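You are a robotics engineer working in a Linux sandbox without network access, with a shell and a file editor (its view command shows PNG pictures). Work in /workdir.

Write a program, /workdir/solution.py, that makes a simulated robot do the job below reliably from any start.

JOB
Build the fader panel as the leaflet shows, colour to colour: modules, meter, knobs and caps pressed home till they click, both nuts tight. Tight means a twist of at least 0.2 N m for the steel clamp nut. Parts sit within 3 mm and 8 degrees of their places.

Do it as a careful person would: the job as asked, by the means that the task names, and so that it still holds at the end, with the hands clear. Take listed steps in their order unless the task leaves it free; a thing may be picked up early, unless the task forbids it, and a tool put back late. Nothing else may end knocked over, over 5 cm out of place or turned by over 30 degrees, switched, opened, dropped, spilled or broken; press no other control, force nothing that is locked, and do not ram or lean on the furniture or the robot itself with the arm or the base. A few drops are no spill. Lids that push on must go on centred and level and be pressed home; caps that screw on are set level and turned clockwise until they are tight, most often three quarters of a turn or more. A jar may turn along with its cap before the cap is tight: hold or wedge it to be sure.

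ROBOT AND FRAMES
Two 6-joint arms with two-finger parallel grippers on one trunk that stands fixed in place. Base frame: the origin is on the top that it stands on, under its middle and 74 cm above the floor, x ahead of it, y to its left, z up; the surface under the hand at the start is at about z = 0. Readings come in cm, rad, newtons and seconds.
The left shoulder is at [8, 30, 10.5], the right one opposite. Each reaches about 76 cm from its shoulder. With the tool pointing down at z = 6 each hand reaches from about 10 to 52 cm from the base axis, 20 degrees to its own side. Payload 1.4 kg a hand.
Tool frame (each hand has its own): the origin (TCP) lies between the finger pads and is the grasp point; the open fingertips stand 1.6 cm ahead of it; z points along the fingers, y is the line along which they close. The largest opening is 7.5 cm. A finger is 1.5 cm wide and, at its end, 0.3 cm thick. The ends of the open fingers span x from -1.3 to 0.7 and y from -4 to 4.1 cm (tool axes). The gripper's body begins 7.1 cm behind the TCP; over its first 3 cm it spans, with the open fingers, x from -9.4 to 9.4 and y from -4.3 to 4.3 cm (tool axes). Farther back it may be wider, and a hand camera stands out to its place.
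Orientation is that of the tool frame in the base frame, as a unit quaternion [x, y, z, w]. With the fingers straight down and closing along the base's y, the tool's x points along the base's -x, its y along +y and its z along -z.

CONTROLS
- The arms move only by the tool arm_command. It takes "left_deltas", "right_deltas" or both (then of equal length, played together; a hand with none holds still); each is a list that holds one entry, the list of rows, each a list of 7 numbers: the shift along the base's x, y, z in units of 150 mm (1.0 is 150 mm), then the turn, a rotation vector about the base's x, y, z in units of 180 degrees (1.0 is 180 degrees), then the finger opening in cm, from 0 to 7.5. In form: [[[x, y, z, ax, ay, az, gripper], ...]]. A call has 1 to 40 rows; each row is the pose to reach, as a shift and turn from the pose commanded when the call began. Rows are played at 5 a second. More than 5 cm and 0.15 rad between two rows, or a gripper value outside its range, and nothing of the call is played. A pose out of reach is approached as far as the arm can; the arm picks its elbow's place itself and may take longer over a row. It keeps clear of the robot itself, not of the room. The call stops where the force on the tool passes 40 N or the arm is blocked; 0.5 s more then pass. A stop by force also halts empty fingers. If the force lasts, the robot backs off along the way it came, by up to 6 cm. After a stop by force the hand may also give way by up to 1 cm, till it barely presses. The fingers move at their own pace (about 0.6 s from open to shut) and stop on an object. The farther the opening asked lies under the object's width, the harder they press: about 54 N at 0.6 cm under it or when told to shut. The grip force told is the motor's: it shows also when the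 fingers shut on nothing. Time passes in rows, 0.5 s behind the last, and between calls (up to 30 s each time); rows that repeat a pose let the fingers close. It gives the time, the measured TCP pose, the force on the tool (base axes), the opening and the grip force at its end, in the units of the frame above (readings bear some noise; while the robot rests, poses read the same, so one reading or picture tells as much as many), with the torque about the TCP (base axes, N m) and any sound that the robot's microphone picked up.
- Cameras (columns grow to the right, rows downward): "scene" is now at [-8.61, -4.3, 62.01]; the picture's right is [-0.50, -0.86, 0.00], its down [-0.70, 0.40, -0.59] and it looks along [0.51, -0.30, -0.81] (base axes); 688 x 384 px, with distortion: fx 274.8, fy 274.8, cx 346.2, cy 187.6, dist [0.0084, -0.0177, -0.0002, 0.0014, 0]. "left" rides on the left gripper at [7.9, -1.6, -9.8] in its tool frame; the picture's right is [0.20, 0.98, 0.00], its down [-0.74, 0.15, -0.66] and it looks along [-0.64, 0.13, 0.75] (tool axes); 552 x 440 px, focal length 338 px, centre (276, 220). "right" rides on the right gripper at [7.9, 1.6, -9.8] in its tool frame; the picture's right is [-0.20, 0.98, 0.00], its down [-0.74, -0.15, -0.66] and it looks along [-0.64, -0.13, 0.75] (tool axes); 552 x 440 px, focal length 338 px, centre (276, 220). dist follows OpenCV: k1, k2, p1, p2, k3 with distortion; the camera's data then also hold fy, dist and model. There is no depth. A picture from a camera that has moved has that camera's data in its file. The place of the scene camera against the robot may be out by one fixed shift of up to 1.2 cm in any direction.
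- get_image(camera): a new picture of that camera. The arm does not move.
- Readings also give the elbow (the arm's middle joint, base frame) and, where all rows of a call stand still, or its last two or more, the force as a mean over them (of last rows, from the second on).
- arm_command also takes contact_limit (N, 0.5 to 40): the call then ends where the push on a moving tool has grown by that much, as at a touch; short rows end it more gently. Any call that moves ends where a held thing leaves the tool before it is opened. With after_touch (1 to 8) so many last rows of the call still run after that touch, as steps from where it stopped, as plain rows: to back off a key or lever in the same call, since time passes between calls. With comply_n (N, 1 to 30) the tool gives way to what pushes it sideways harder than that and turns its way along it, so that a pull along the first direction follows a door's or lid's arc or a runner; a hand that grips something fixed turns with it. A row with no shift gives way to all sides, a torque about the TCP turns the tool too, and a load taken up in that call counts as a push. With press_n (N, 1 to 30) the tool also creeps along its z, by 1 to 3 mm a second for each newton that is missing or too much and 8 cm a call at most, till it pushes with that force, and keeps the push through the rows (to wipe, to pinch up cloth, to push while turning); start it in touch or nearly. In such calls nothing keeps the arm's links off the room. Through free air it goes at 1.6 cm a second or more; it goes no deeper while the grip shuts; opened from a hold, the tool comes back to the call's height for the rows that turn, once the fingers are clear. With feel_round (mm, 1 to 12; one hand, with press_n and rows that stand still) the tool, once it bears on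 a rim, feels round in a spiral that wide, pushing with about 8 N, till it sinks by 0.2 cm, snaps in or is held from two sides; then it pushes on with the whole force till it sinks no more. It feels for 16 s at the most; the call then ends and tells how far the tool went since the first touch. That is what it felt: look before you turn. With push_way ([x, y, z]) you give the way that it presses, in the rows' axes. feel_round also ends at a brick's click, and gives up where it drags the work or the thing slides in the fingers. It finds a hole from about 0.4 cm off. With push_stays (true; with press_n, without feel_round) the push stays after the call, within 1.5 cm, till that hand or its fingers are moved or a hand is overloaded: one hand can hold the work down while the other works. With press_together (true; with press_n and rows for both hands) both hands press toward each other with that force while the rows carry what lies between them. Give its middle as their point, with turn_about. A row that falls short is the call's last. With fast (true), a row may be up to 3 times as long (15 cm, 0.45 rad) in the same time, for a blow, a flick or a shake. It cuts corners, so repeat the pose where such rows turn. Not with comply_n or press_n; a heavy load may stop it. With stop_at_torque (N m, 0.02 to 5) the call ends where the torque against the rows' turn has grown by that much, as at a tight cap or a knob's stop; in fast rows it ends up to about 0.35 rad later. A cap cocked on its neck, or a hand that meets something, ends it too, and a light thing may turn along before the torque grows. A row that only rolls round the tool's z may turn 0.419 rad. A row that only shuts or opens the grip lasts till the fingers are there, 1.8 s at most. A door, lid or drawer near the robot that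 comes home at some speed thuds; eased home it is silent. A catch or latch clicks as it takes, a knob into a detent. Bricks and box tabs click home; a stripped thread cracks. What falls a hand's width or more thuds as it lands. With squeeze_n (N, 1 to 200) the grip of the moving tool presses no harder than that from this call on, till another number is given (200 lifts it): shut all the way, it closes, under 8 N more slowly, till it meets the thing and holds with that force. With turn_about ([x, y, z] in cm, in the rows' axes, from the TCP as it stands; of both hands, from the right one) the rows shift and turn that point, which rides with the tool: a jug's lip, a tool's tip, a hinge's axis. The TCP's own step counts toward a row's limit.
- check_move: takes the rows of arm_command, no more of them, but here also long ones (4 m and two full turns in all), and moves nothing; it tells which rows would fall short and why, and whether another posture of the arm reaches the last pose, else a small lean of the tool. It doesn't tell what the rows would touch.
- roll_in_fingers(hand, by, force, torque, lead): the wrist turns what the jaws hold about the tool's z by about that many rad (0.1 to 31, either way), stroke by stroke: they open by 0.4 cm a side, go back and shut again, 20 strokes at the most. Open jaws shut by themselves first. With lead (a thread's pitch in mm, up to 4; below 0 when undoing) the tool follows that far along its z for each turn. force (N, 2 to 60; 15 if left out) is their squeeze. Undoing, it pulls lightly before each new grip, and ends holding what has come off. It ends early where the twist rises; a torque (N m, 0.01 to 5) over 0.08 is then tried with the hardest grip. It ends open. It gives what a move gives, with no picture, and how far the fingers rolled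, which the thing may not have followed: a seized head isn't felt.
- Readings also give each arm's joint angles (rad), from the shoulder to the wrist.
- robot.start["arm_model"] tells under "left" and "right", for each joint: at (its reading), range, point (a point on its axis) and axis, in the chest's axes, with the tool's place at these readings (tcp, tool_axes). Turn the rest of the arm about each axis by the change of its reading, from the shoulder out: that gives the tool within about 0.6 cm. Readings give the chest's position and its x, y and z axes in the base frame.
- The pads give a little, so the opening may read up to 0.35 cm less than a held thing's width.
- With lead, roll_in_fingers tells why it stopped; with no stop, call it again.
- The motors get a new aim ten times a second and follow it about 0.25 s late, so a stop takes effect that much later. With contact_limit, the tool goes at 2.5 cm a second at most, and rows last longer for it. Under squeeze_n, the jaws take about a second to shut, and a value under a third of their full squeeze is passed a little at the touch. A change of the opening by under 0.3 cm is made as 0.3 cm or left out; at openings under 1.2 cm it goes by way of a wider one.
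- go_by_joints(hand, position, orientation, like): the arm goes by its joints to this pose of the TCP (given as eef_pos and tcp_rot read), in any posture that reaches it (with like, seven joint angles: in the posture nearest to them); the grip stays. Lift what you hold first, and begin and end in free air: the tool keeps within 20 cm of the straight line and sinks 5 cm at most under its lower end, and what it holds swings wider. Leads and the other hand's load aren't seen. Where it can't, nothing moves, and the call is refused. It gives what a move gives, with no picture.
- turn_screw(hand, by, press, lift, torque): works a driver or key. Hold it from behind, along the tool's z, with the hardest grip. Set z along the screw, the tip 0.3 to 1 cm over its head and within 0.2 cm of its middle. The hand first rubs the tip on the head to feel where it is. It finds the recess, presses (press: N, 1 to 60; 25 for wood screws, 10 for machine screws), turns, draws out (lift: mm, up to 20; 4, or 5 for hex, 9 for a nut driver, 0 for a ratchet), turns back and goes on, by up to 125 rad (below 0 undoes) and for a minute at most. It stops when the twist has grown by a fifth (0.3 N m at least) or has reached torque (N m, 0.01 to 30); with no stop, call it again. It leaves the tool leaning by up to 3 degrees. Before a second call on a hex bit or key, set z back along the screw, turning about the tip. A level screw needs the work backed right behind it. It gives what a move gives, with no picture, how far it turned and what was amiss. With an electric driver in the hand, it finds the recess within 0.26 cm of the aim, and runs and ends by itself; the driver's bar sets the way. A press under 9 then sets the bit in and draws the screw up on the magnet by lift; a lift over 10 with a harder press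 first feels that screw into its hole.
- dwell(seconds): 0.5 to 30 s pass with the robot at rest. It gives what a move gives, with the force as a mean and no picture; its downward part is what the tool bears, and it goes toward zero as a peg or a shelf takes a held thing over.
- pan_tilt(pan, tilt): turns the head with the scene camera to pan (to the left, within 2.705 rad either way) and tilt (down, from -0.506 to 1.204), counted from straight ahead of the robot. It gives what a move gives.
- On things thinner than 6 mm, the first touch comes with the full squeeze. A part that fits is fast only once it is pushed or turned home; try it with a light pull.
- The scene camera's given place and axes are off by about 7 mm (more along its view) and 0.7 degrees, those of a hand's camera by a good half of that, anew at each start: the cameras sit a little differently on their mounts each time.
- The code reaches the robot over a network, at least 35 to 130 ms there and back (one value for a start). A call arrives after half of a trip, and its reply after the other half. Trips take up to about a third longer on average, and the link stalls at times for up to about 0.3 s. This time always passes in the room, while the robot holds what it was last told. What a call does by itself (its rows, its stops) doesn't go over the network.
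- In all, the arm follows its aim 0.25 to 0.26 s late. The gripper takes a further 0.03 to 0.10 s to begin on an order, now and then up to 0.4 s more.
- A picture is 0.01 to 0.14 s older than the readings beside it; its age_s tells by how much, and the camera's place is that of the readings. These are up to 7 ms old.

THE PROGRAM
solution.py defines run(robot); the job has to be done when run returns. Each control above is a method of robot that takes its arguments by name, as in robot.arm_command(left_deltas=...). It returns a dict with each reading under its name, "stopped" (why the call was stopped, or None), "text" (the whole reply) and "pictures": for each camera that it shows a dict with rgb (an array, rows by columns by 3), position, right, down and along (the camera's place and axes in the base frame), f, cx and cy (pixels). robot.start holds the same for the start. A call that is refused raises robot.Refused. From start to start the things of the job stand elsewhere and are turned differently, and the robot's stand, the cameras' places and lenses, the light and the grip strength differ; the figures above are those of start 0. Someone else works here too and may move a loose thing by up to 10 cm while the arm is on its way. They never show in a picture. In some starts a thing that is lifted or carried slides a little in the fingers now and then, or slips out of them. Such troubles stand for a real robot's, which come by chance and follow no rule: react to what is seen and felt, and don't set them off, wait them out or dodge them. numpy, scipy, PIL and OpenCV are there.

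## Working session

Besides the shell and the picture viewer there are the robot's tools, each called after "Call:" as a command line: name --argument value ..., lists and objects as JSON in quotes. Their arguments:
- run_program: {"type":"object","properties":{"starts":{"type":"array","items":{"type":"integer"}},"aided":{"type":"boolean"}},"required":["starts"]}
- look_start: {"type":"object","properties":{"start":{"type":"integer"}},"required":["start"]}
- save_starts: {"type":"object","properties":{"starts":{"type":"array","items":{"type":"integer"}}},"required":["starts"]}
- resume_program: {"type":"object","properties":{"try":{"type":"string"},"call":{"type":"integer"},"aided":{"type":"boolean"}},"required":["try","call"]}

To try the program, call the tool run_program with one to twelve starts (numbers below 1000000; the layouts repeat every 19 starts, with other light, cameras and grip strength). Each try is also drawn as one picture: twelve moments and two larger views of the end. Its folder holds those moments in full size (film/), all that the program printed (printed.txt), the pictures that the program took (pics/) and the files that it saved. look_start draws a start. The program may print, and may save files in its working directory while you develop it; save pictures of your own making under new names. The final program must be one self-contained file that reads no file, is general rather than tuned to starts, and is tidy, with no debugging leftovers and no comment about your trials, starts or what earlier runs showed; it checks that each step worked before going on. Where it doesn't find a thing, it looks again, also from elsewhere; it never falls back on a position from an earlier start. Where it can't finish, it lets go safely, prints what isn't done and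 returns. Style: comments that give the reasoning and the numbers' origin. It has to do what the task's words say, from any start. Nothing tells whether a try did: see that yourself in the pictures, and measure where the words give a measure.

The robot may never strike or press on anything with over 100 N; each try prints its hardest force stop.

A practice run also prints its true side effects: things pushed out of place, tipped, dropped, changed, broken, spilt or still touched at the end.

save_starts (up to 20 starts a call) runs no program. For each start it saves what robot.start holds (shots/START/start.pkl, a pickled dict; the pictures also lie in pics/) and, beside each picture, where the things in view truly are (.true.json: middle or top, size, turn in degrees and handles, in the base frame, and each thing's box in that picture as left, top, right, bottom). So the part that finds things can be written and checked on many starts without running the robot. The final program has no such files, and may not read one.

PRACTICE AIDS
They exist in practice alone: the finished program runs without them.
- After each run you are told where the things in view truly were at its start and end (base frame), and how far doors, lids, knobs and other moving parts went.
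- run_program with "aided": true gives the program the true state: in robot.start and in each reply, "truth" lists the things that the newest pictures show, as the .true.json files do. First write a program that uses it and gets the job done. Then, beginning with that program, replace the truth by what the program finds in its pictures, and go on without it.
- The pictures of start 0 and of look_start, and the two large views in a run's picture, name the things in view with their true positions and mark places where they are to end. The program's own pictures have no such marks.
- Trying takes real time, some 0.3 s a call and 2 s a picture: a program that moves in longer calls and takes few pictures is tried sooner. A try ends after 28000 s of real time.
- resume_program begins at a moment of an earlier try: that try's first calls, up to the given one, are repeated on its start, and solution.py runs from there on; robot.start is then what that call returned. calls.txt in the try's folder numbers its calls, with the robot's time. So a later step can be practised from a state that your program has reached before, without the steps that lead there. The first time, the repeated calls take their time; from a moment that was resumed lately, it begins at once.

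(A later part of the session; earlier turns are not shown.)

```bash
cd /workdir; wc -l src/*; grep -nE "=====|plan|lay down|TROUBLE|UNDONE|result|nut" runs/041_start24/dev.txt | cut -c1-220 | head -120
```

```text
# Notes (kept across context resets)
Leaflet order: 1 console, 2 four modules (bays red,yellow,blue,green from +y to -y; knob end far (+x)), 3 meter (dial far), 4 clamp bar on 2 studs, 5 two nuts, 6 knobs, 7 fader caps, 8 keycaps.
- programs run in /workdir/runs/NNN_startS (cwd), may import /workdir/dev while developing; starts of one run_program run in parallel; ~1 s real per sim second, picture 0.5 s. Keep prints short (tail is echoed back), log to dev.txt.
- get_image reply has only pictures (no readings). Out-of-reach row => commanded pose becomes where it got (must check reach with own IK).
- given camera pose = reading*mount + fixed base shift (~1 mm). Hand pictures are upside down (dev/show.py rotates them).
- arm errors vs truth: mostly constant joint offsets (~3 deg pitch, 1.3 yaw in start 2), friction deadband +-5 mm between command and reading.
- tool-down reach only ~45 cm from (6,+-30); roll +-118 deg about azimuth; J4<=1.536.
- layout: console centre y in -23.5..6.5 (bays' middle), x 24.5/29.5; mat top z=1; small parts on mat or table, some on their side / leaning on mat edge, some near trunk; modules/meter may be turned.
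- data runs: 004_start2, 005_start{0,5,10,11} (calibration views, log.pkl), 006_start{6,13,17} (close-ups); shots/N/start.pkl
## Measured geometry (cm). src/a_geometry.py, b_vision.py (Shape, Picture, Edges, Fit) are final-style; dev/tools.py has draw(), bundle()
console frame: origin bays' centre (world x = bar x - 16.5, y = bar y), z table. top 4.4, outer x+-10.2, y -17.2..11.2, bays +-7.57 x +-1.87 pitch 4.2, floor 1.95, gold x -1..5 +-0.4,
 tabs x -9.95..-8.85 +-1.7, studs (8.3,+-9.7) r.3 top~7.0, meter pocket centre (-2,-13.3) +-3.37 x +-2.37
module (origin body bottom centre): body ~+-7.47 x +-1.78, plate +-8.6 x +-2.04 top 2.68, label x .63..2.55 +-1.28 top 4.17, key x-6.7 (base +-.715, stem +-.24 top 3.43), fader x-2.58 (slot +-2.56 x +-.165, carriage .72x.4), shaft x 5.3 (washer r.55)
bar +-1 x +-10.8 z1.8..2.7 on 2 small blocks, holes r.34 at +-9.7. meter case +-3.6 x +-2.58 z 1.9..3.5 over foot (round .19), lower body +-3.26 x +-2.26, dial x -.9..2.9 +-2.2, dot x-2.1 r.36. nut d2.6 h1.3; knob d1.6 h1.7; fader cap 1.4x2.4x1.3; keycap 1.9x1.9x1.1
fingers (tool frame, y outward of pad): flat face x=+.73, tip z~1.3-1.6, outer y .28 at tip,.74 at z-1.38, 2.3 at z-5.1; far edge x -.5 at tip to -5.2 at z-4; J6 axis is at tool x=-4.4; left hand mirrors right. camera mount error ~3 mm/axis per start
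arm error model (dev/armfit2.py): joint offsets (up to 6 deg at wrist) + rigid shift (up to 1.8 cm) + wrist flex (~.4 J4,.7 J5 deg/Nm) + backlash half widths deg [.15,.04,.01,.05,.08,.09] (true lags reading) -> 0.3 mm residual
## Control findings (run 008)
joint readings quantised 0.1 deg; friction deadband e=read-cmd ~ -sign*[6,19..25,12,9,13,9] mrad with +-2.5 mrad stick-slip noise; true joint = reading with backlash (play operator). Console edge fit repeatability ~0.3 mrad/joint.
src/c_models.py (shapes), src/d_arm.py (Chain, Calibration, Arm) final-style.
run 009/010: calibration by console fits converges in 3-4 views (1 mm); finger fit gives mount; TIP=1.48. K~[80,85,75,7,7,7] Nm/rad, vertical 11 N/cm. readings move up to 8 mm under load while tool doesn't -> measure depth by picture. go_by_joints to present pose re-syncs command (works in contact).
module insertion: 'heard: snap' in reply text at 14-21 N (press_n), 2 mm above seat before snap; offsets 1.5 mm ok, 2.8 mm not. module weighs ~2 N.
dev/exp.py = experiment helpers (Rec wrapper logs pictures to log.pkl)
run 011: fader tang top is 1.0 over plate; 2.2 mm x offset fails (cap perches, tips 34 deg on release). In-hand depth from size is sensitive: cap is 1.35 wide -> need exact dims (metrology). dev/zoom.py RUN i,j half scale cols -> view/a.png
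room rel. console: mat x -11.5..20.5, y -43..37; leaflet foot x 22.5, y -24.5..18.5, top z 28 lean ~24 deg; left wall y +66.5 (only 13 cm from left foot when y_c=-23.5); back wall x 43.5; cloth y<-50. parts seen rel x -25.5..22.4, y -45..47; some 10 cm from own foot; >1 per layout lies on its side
left arm: J1,J6 sign -1 (heading=-q1); right arm +1: use chain.sign
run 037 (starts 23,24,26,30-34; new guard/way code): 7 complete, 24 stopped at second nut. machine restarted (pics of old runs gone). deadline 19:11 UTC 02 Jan
037 analysis: start24 = dropped nut probably upside down, taken as upright, slid to the bar, 'lost'. J4 falls short at stretched poses when FOOT shift points outward (true joints = readings + offsets + J^+ shift; true J4 hits 1.57; runs 038/039). guard also has the OTHER arm's foot. lying fader 10 cm from foot needs yaw-skewed picks
run 040 (resume 037_start24 452; pics of upside-down nut, dev/t_nut*.py): collar clearly visible. leaflet stands 4.3 cm further -y in layout 5 -> measure it. dev/ed.py = sub/between helpers; dev/src_037 = sources before these fixes
after 040: nut model two-sided + tell_way_up + slide check; find_leaflet; guard has other foot/arm; Chain.overbend; last-resort picks (aside .7, skews)
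     11 src/HEAD.txt
      0 src/__pycache__
    108 src/a_geometry.py
    386 src/b_vision.py
    235 src/c_models.py
    389 src/d_arm.py
    198 src/e_space.py
    469 src/f_find.py
    270 src/g_grasp.py
    402 src/h_look.py
    129 src/i_hands.py
    356 src/j_job.py
   2953 total
24:508 764s  plan nut [ 55.77 -34.7    0.65] 180 0.29 True ('right', False, 23.8, 36, 4.12)
26:511 773s  plan nut [ 55.61 -34.88   0.77] 180 0.32 True ('right', False, 23.7, 36, 4.12)
31:522 794s  lay down at [ 40.29 -38.05   2.36] 106 18.5
47:551 850s  plan nut [ 40.04 -37.64   2.34] 90 0.39 True ('right', False, 8.3, 24, 4.12)
65:583 920s  plan nut [ 40.29 -38.12   2.27] 90 0.31 True ('right', False, 6.2, 36, 4.12)
82:613 986s  plan nut [ 40.07 -37.67   2.3 ] 90 0.37 True ('right', False, 8.3, 24, 4.12)
105:659 1080s  plan nut [ 40.2  -38.11   2.27] 90 0.32 True ('right', False, 6.2, 36, 4.12)
107:662 1087s  plan nut [ 40.15 -37.8    2.23] 90 0.38 True ('right', False, 8.5, 24, 4.12)
111:668 1103s  plan nut [ 40.2  -37.75   2.37] 90 0.37 True ('right', False, 8.4, 24, 4.12)
127:700 1166s  plan nut [ 40.19 -37.76   2.22] 90 0.41 True ('right', False, 8.6, 24, 4.12)
131:706 1181s  plan nut [ 40.18 -37.7    2.29] 90 0.4 True ('right', False, 8.4, 24, 4.12)
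135:712 1196s  plan nut [ 40.22 -37.74   2.35] 90 0.41 True ('right', False, 8.5, 24, 4.12)
137:715 1204s TROUBLE no sure way to take the nut
176:813 1413s  plan nut [ 40.05 -37.6    2.33] 90 0.4 True ('right', False, 8.3, 24, 4.12)
178:816 1420s  plan nut [ 40.1  -37.74   2.26] 90 0.4 True ('right', False, 8.0, 30, 4.12)
184:825 1437s  lay down at [ 40.29 -38.05   1.89] 23 3.2
186:831 1443s  plan nut [ 39.55 -37.98   1.59] 0 0.4 True ('right', True, 0.1, 0, 4.12)
188:834 1451s  plan nut [ 39.51 -37.73   1.74] 0 0.14 True ('right', True, 0.0, 0, 4.12)
197:851 1468s  ## dip nut [-0.04 -0.03 -0.71] -0.71 [-1.18  2.73  0.87] [-2.1 -1.5 -0.9] 0.0
199:854 1470s  ## slid nut [-0.04  0.02  0.1 ] 0.1 [ 0.26 -0.43  0.43] [ 1.6 -0.2  6.7]
201:860 1475s  confirm nut 0.87 79 [-0.02  0.03  0.08] [-0.19 -0.31 -0.03]
203:860 1475s ===== screw cpu 112
205:865 1487s   nut 0.75 0.61 0.61 [ 0.01 -0.04  0.45]
209:872 1502s   nut 0.78 0.53 0.54 [0.08 0.05 0.76]
213:879 1514s   nut 0.8 0.49 0.48 [0.12 0.04 0.73]
217:886 1525s   nut 0.78 0.43 0.42 [0.11 0.02 0.7 ]
221:893 1536s   nut 0.73 0.35 0.35 [-0.01  0.09  0.86]
225:900 1547s   nut 0.81 0.26 0.29 [-0.01 -0.04  0.88]
229:907 1558s   nut 0.8 0.24 0.23 [0.03 0.12 0.93]
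241:922 1576s   nut 0.81 0.19 0.18 [0.2  0.02 1.  ]
253:937 1594s   nut 0.8 0.13 0.12 [0.09 0.08 1.06]
265:952 1612s   nut 0.77 0.08 0.07 [ 0.07 -0.02  0.99]
277:967 1631s   nut 0.77 0.03 0.02 [0.14 0.07 1.15]
284:978 1641s result True
285:980 1648s UNDONE ['nut', 'red knob', 'yellow knob', 'blue knob', 'green knob', 'red fader cap', 'yellow fader cap', 'blue fader cap', 'green fader cap', 'red keycap', 'yellow keycap', 'blue keycap', 'green keycap', 'wc: src/__pycache__: Is a directory
```

```bash
cd /workdir; cut -c1-230 runs/041_start24/dev.txt | sed -n 1,200p
```

```text
452 0s  inspect [ 49.14 -41.8    1.  ]
457 658s    look right free 0.0 0
457 658s  inspect [ 49.14 -41.8    1.  ]
460 664s    look right free 0.0 0
460 664s  inspect [36.89 -7.75  5.64]
463 672s    look right 0.81 505 2.0 [0.02 0.01 0.09] [ 0.06 -0.14  0.05]
463 672s  inspect [36.89 -7.75  5.64]
466 678s    look right 0.81 510 1.2 [-0.02 -0.02 -0.03] [-0.02  0.1  -0.07]
466 678s  inspect [43.42 12.85  1.65]
471 690s    look left free 0.44 107
471 690s  sweep 0 [43.21 12.86  1.67]
474 697s    look left 0.57 215 1.3 [ 0.02 -0.03  0.05] [-0.12 -0.1   0.01]
477 704s    look left 0.77 291 1.3 [-0.01 -0.04 -0.02] [-0.01  0.03 -0.12]
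480 709s    look left 0.7 439 1.4 [ 0.   -0.02  0.05] [-0.14 -0.03 -0.02]
480 709s  sweep 1 [43.21 12.86  1.67]
486 719s    look right free 0.0 0
489 726s    look right 0.89 775 2.0 [ 0.    0.03 -0.06] [-0.11 -0.04  0.1 ]
492 730s    look right 0.84 1230 1.6 [0.02 0.04 0.05] [ 0.07 -0.11 -0.04]
496 739s    look right 0.82 118 1.1 [-0.05  0.04  0.01] [0.06 0.01 0.04]
499 745s    look right 0.86 665 2.5 [0.01 0.09 0.01] [ 0.2  -0.12  0.06]
502 751s    look right free 0.0 0
505 760s    look right 0.85 562 0.7 [ 0.   -0.02  0.  ] [-0.02  0.02 -0.05]
508 764s    look right free 0.96 6
508 764s  plan nut [ 55.77 -34.7    0.65] 180 0.29 True ('right', False, 23.8, 36, 4.12)
511 773s    look right free 0.0 0
511 773s  plan nut [ 55.61 -34.88   0.77] 180 0.32 True ('right', False, 23.7, 36, 4.12)
515 780s  at pick [-0.01  0.05 -0.  ] [ 1.6 -1.1  1.2]
516 781s  gripped 2.42 2.52
519 784s    look right free 0.0 0 load 0.62 [ 0.58 -0.    1.25] [ 0.23  2.05 -0.13]
522 794s    look right free 0.0 0 load 0.7 [0.76 0.03 1.06] [ 0.24 -1.66 -0.16]
522 794s  lay down at [ 40.29 -38.05   2.36] 106 18.5
527 798s    look right free 0.0 0
527 798s  inspect [ 49.14 -41.8    1.  ]
530 806s    look right free 0.0 0
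530 806s  inspect [ 49.14 -41.8    1.  ]
533 812s    look right free 0.0 0
533 812s  inspect [36.89 -7.75  5.64]
536 819s    look right 0.81 431 1.9 [-0.04  0.04  0.04] [0.09 0.05 0.05]
536 819s  inspect [36.89 -7.75  5.64]
539 824s    look right 0.84 549 1.5 [ 0.01 -0.05 -0.02] [-0.04  0.04 -0.13]
539 824s  sweep 0 [ 40.29 -38.05   2.27]
542 834s    look right free 0.0 0
545 838s    look right free 0.93 39
548 844s    look right free 0.0 0
548 844s  inspect [ 40.25 -38.11   2.27]
551 850s    look right free 0.0 0
551 850s  plan nut [ 40.04 -37.64   2.34] 90 0.39 True ('right', False, 8.3, 24, 4.12)
554 857s    look right free 0.0 0
554 857s  inspect [ 49.14 -41.8    1.  ]
557 867s    look right free 0.0 0
557 867s  inspect [ 49.14 -41.8    1.  ]
559 871s    look right free 0.0 0
559 871s  inspect [36.89 -7.75  5.64]
562 878s    look right 0.83 526 1.0 [-0.   -0.04 -0.01] [-0.02  0.03 -0.07]
562 878s  inspect [36.89 -7.75  5.64]
565 884s    look right 0.78 624 1.4 [ 0.01  0.03 -0.04] [0.01 0.05 0.05]
565 884s  sweep 0 [ 40.04 -37.64   2.34]
568 893s    look right free 0.0 0
571 897s    look right 0.69 88 0.5 [ 0.02 -0.    0.01] [-0.   -0.04 -0.  ]
574 902s    look right free 0.0 0
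577 906s    look right free 0.0 0
577 906s  sweep 1 [ 40.04 -37.64   2.34]
580 913s    look right 0.88 304 0.7 [-0.03 -0.01  0.01] [ 0.   -0.    0.02]
583 920s    look right 0.82 66 0.5 [0.02 0.01 0.01] [ 0.01 -0.04  0.01]
583 920s  plan nut [ 40.29 -38.12   2.27] 90 0.31 True ('right', False, 6.2, 36, 4.12)
586 926s    look right free 0.0 0
586 926s  inspect [ 49.14 -41.8    1.  ]
589 937s    look right free 0.0 0
589 937s  inspect [ 49.14 -41.8    1.  ]
592 945s    look right free 0.0 0
592 945s  inspect [36.89 -7.75  5.64]
595 952s    look right 0.76 566 2.0 [ 0.   -0.   -0.01] [ 0.02 -0.08  0.14]
595 952s  inspect [36.89 -7.75  5.64]
598 958s    look right 0.81 485 0.9 [ 0.03 -0.01  0.  ] [ 0.03 -0.02 -0.05]
598 958s  sweep 0 [ 40.29 -38.12   2.27]
601 966s    look right free 0.0 0
604 971s    look right free 0.0 0
607 975s    look right free 0.0 0
610 980s    look right free 0.0 0
610 980s  inspect [ 40.05 -37.67   2.27]
613 986s    look right free 0.0 0
613 986s  plan nut [ 40.07 -37.67   2.3 ] 90 0.37 True ('right', False, 8.3, 24, 4.12)
616 993s    look right free 0.0 0
616 993s  inspect [ 49.14 -41.8    1.  ]
619 1000s    look right free 0.0 0
619 1000s  inspect [ 49.14 -41.8    1.  ]
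622 1008s    look right free 0.0 0
622 1008s  inspect [36.89 -7.75  5.64]
625 1016s    look right 0.8 631 1.4 [ 0.01 -0.06  0.  ] [-0.04  0.02 -0.1 ]
625 1016s  inspect [36.89 -7.75  5.64]
628 1021s    look right 0.8 681 1.4 [-0.   -0.01  0.05] [ 0.03  0.01 -0.06]
628 1021s  sweep 0 [ 40.07 -37.67   2.3 ]
631 1028s    look right 0.79 156 0.4 [-0.01 -0.   -0.  ] [ 0.01  0.02 -0.02]
634 1032s    look right free 0.0 0
637 1036s    look right free 0.9 18
640 1040s    look right free 0.0 0
643 1046s    look right free 0.96 30
643 1046s  inspect [ 40.02 -37.39   2.27]
646 1052s    look right free 0.0 0
646 1052s  sweep 1 [ 40.07 -37.67   2.3 ]
649 1061s    look right 0.94 79 1.0 [-0.01 -0.   -0.06] [-0.06  0.04 -0.01]
652 1068s    look right free 0.97 19
656 1074s    look right 0.86 1250 1.9 [ 0.04 -0.01  0.02] [-0.02 -0.13 -0.01]
659 1080s    look right free 0.96 17
659 1080s  plan nut [ 40.2  -38.11   2.27] 90 0.32 True ('right', False, 6.2, 36, 4.12)
662 1087s    look right free 0.0 0
662 1087s  plan nut [ 40.15 -37.8    2.23] 90 0.38 True ('right', False, 8.5, 24, 4.12)
665 1096s    look right free 0.0 0
665 1096s  inspect [ 49.14 -41.8    1.  ]
668 1103s    look right free 0.0 0
668 1103s  plan nut [ 40.2  -37.75   2.37] 90 0.37 True ('right', False, 8.4, 24, 4.12)
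671 1111s    look right free 0.0 0
671 1111s  inspect [ 49.14 -41.8    1.  ]
674 1118s    look right free 0.0 0
674 1118s  inspect [ 49.14 -41.8    1.  ]
677 1124s    look right free 0.0 0
677 1124s  inspect [36.89 -7.75  5.64]
680 1134s    look right 0.73 647 1.0 [ 0.01 -0.03  0.02] [ 0.02 -0.03  0.  ]
680 1134s  inspect [36.89 -7.75  5.64]
683 1140s    look right 0.78 743 1.5 [-0.06 -0.02 -0.01] [-0.06  0.1   0.03]
683 1140s  sweep 0 [ 40.2  -37.75   2.37]
686 1146s    look right free 0.0 0
689 1150s    look right free 0.0 0
692 1155s    look right free 0.0 0
696 1160s    look right 0.85 72 1.0 [0.04 0.02 0.03] [ 0.04 -0.08  0.01]
700 1166s    look right free 0.0 0
700 1166s  plan nut [ 40.19 -37.76   2.22] 90 0.41 True ('right', False, 8.6, 24, 4.12)
703 1174s    look right free 0.0 0
703 1174s  inspect [ 49.14 -41.8    1.  ]
706 1181s    look right free 0.0 0
706 1181s  plan nut [ 40.18 -37.7    2.29] 90 0.4 True ('right', False, 8.4, 24, 4.12)
709 1189s    look right free 0.0 0
709 1189s  inspect [ 49.14 -41.8    1.  ]
712 1196s    look right free 0.0 0
712 1196s  plan nut [ 40.22 -37.74   2.35] 90 0.41 True ('right', False, 8.5, 24, 4.12)
715 1204s    look right free 0.0 0
715 1204s TROUBLE no sure way to take the nut
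715 1204s  inspect [ 49.14 -41.8    1.  ]
719 1212s    look right free 0.0 0
719 1212s  inspect [ 49.14 -41.8    1.  ]
722 1219s    look right free 0.0 0
722 1219s  inspect [36.89 -7.75  5.64]
725 1228s    look right 0.76 631 1.4 [ 0.01 -0.01 -0.05] [-0.07  0.08 -0.02]
725 1228s  inspect [36.89 -7.75  5.64]
728 1232s    look right 0.78 583 0.9 [-0.    0.01 -0.02] [0.02 0.06 0.01]
728 1232s  sweep 0 [ 40.22 -37.74   2.35]
731 1239s    look right 0.64 75 1.4 [ 0.04 -0.03  0.04] [-0.01 -0.1  -0.07]
734 1245s    look right free 0.0 0
737 1250s    look right 0.71 191 1.7 [-0.06  0.01 -0.04] [ 0.07  0.17 -0.01]
740 1255s    look right free 0.97 51
743 1259s    look right free 0.0 0
743 1259s  inspect [ 47.62 -45.84   1.65]
746 1264s    look right free 0.0 0
746 1264s  sweep 1 [ 40.22 -37.74   2.35]
750 1274s    look right 0.86 366 1.7 [ 0.01 -0.05  0.07] [ 0.03 -0.01 -0.07]
753 1283s    look right free 0.0 0
756 1289s    look right 0.86 844 0.9 [-0.01 -0.    0.  ] [-0.01  0.06 -0.04]
759 1294s    look right 0.84 446 1.2 [-0.04  0.02  0.02] [-0.   -0.    0.08]
762 1298s    look right 0.87 304 0.7 [-0.01  0.01  0.04] [ 0.05 -0.04  0.03]
765 1307s    look right free 0.0 0
768 1312s    look right free 0.69 28
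771 1318s    look right 0.88 1376 1.1 [-0.02  0.03  0.01] [ 0.01 -0.05  0.03]
774 1325s    look right free 0.0 0
777 1333s    look right free 0.0 0
782 1347s    look left free 0.0 0
785 1356s    look left free 0.77 45
789 1365s    look left free 0.0 0
793 1370s    look left 0.76 367 1.5 [ 0.05 -0.03  0.04] [-0.06 -0.15 -0.03]
796 1375s    look left 0.85 232 0.5 [ 0.01 -0.    0.03] [-0.03 -0.    0.03]
799 1380s    look left 0.68 278 1.7 [0.06 0.04 0.04] [-0.03 -0.07  0.13]
802 1384s    look left free 0.0 0
805 1390s    look left free 0.0 0
808 1400s    look left 0.82 631 1.4 [ 0.04 -0.03  0.03] [-0.11 -0.06  0.08]
808 1400s  inspect [ 40.26 -37.68   2.27]
813 1413s    look right free 0.0 0
813 1413s  plan nut [ 40.05 -37.6    2.33] 90 0.4 True ('right', False, 8.3, 24, 4.12)
816 1420s    look right free 0.0 0
816 1420s  plan nut [ 40.1  -37.74   2.26] 90 0.4 True ('right', False, 8.0, 30, 4.12)
819 1426s  at pick [-0.04 -0.05 -0.01] [-0.13  0.22  1.29]
820 1426s  gripped 2.3 2.52
822 1428s    look right free 0.0 0 load 0.5 [ 0.05 -0.01  0.8 ] [ 0.08 -0.65 -0.12]
825 1437s    refit 0.48
825 1437s    look right free 0.0 0 load 0.5 [ 0.18 -0.02  0.94] [0. 0. 0.]
825 1437s  lay down at [ 40.29 -38.05   1.89] 23 3.2
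831 1443s    look right free 0.0 0
831 1443s  plan nut [ 39.55 -37.98   1.59] 0 0.4 True ('right', True, 0.1, 0, 4.12)
834 1451s    look right free 0.0 0
834 1451s  plan nut [ 39.51 -37.73   1.74] 0 0.14 True ('right', True, 0.0, 0, 4.12)
837 1455s  at pick [-0.04  0.1  -0.01] [-0.41 -0.09  1.25]
838 1456s  gripped 2.3 2.52
841 1458s    look right free 0.0 0 load 0.94 [-0.12  0.01  0.96] [-0.36  0.78  0.  ]
844 1464s    look right 0.71 197 1.7 [-0.03  0.02 -0.08] [-0.02  0.11  0.01] load 0.9 [-0.14  0.    0.98] [-0.31  0.51  0.  ]
844 1464s   aim 3.4 1.38 [-0.24  0.02] [-0.8   2.37  0.01]
849 1467s    look right 0.71 179 1.8 [ 0.02 -0.03 -0.07] [-0.05  0.02  0.  ] load 0.89 [-0.13  0.    0.96] [-0.33  0.65  0.  ]
849 1467s   aim 1.1 0.58 [ 0.03 -0.07] [-0.8   1.71  0.81]
851 1468s    look right 0.78 188 0.3 [0.01 0.05 0.01] [ 0.04 -0.26  0.07] load 0.93 [-0.15  0.    0.98] [-0.23  0.67  0.  ]
851 1468s  ## dip nut [-0.04 -0.03 -0.71] -0.71 [-1.18  2.73  0.87] [-2.1 -1.5 -0.9] 0.0
854 1470s    look right 0.74 168 0.9 [-0.04  0.06  0.13] [ 0.51 -0.6   0.32] load 0.9 [-0.15  0.01  0.96] [-0.32  0.58 -0.  ]
854 1470s  ## slid nut [-0.04  0.02  0.1 ] 0.1 [ 0.26 -0.43  0.43] [ 1.6 -0.2  6.7]
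860 1475s    look right 0.69 210 1.5 [0.03 0.04 0.01] [ 0.05 -0.06 -0.06]
```

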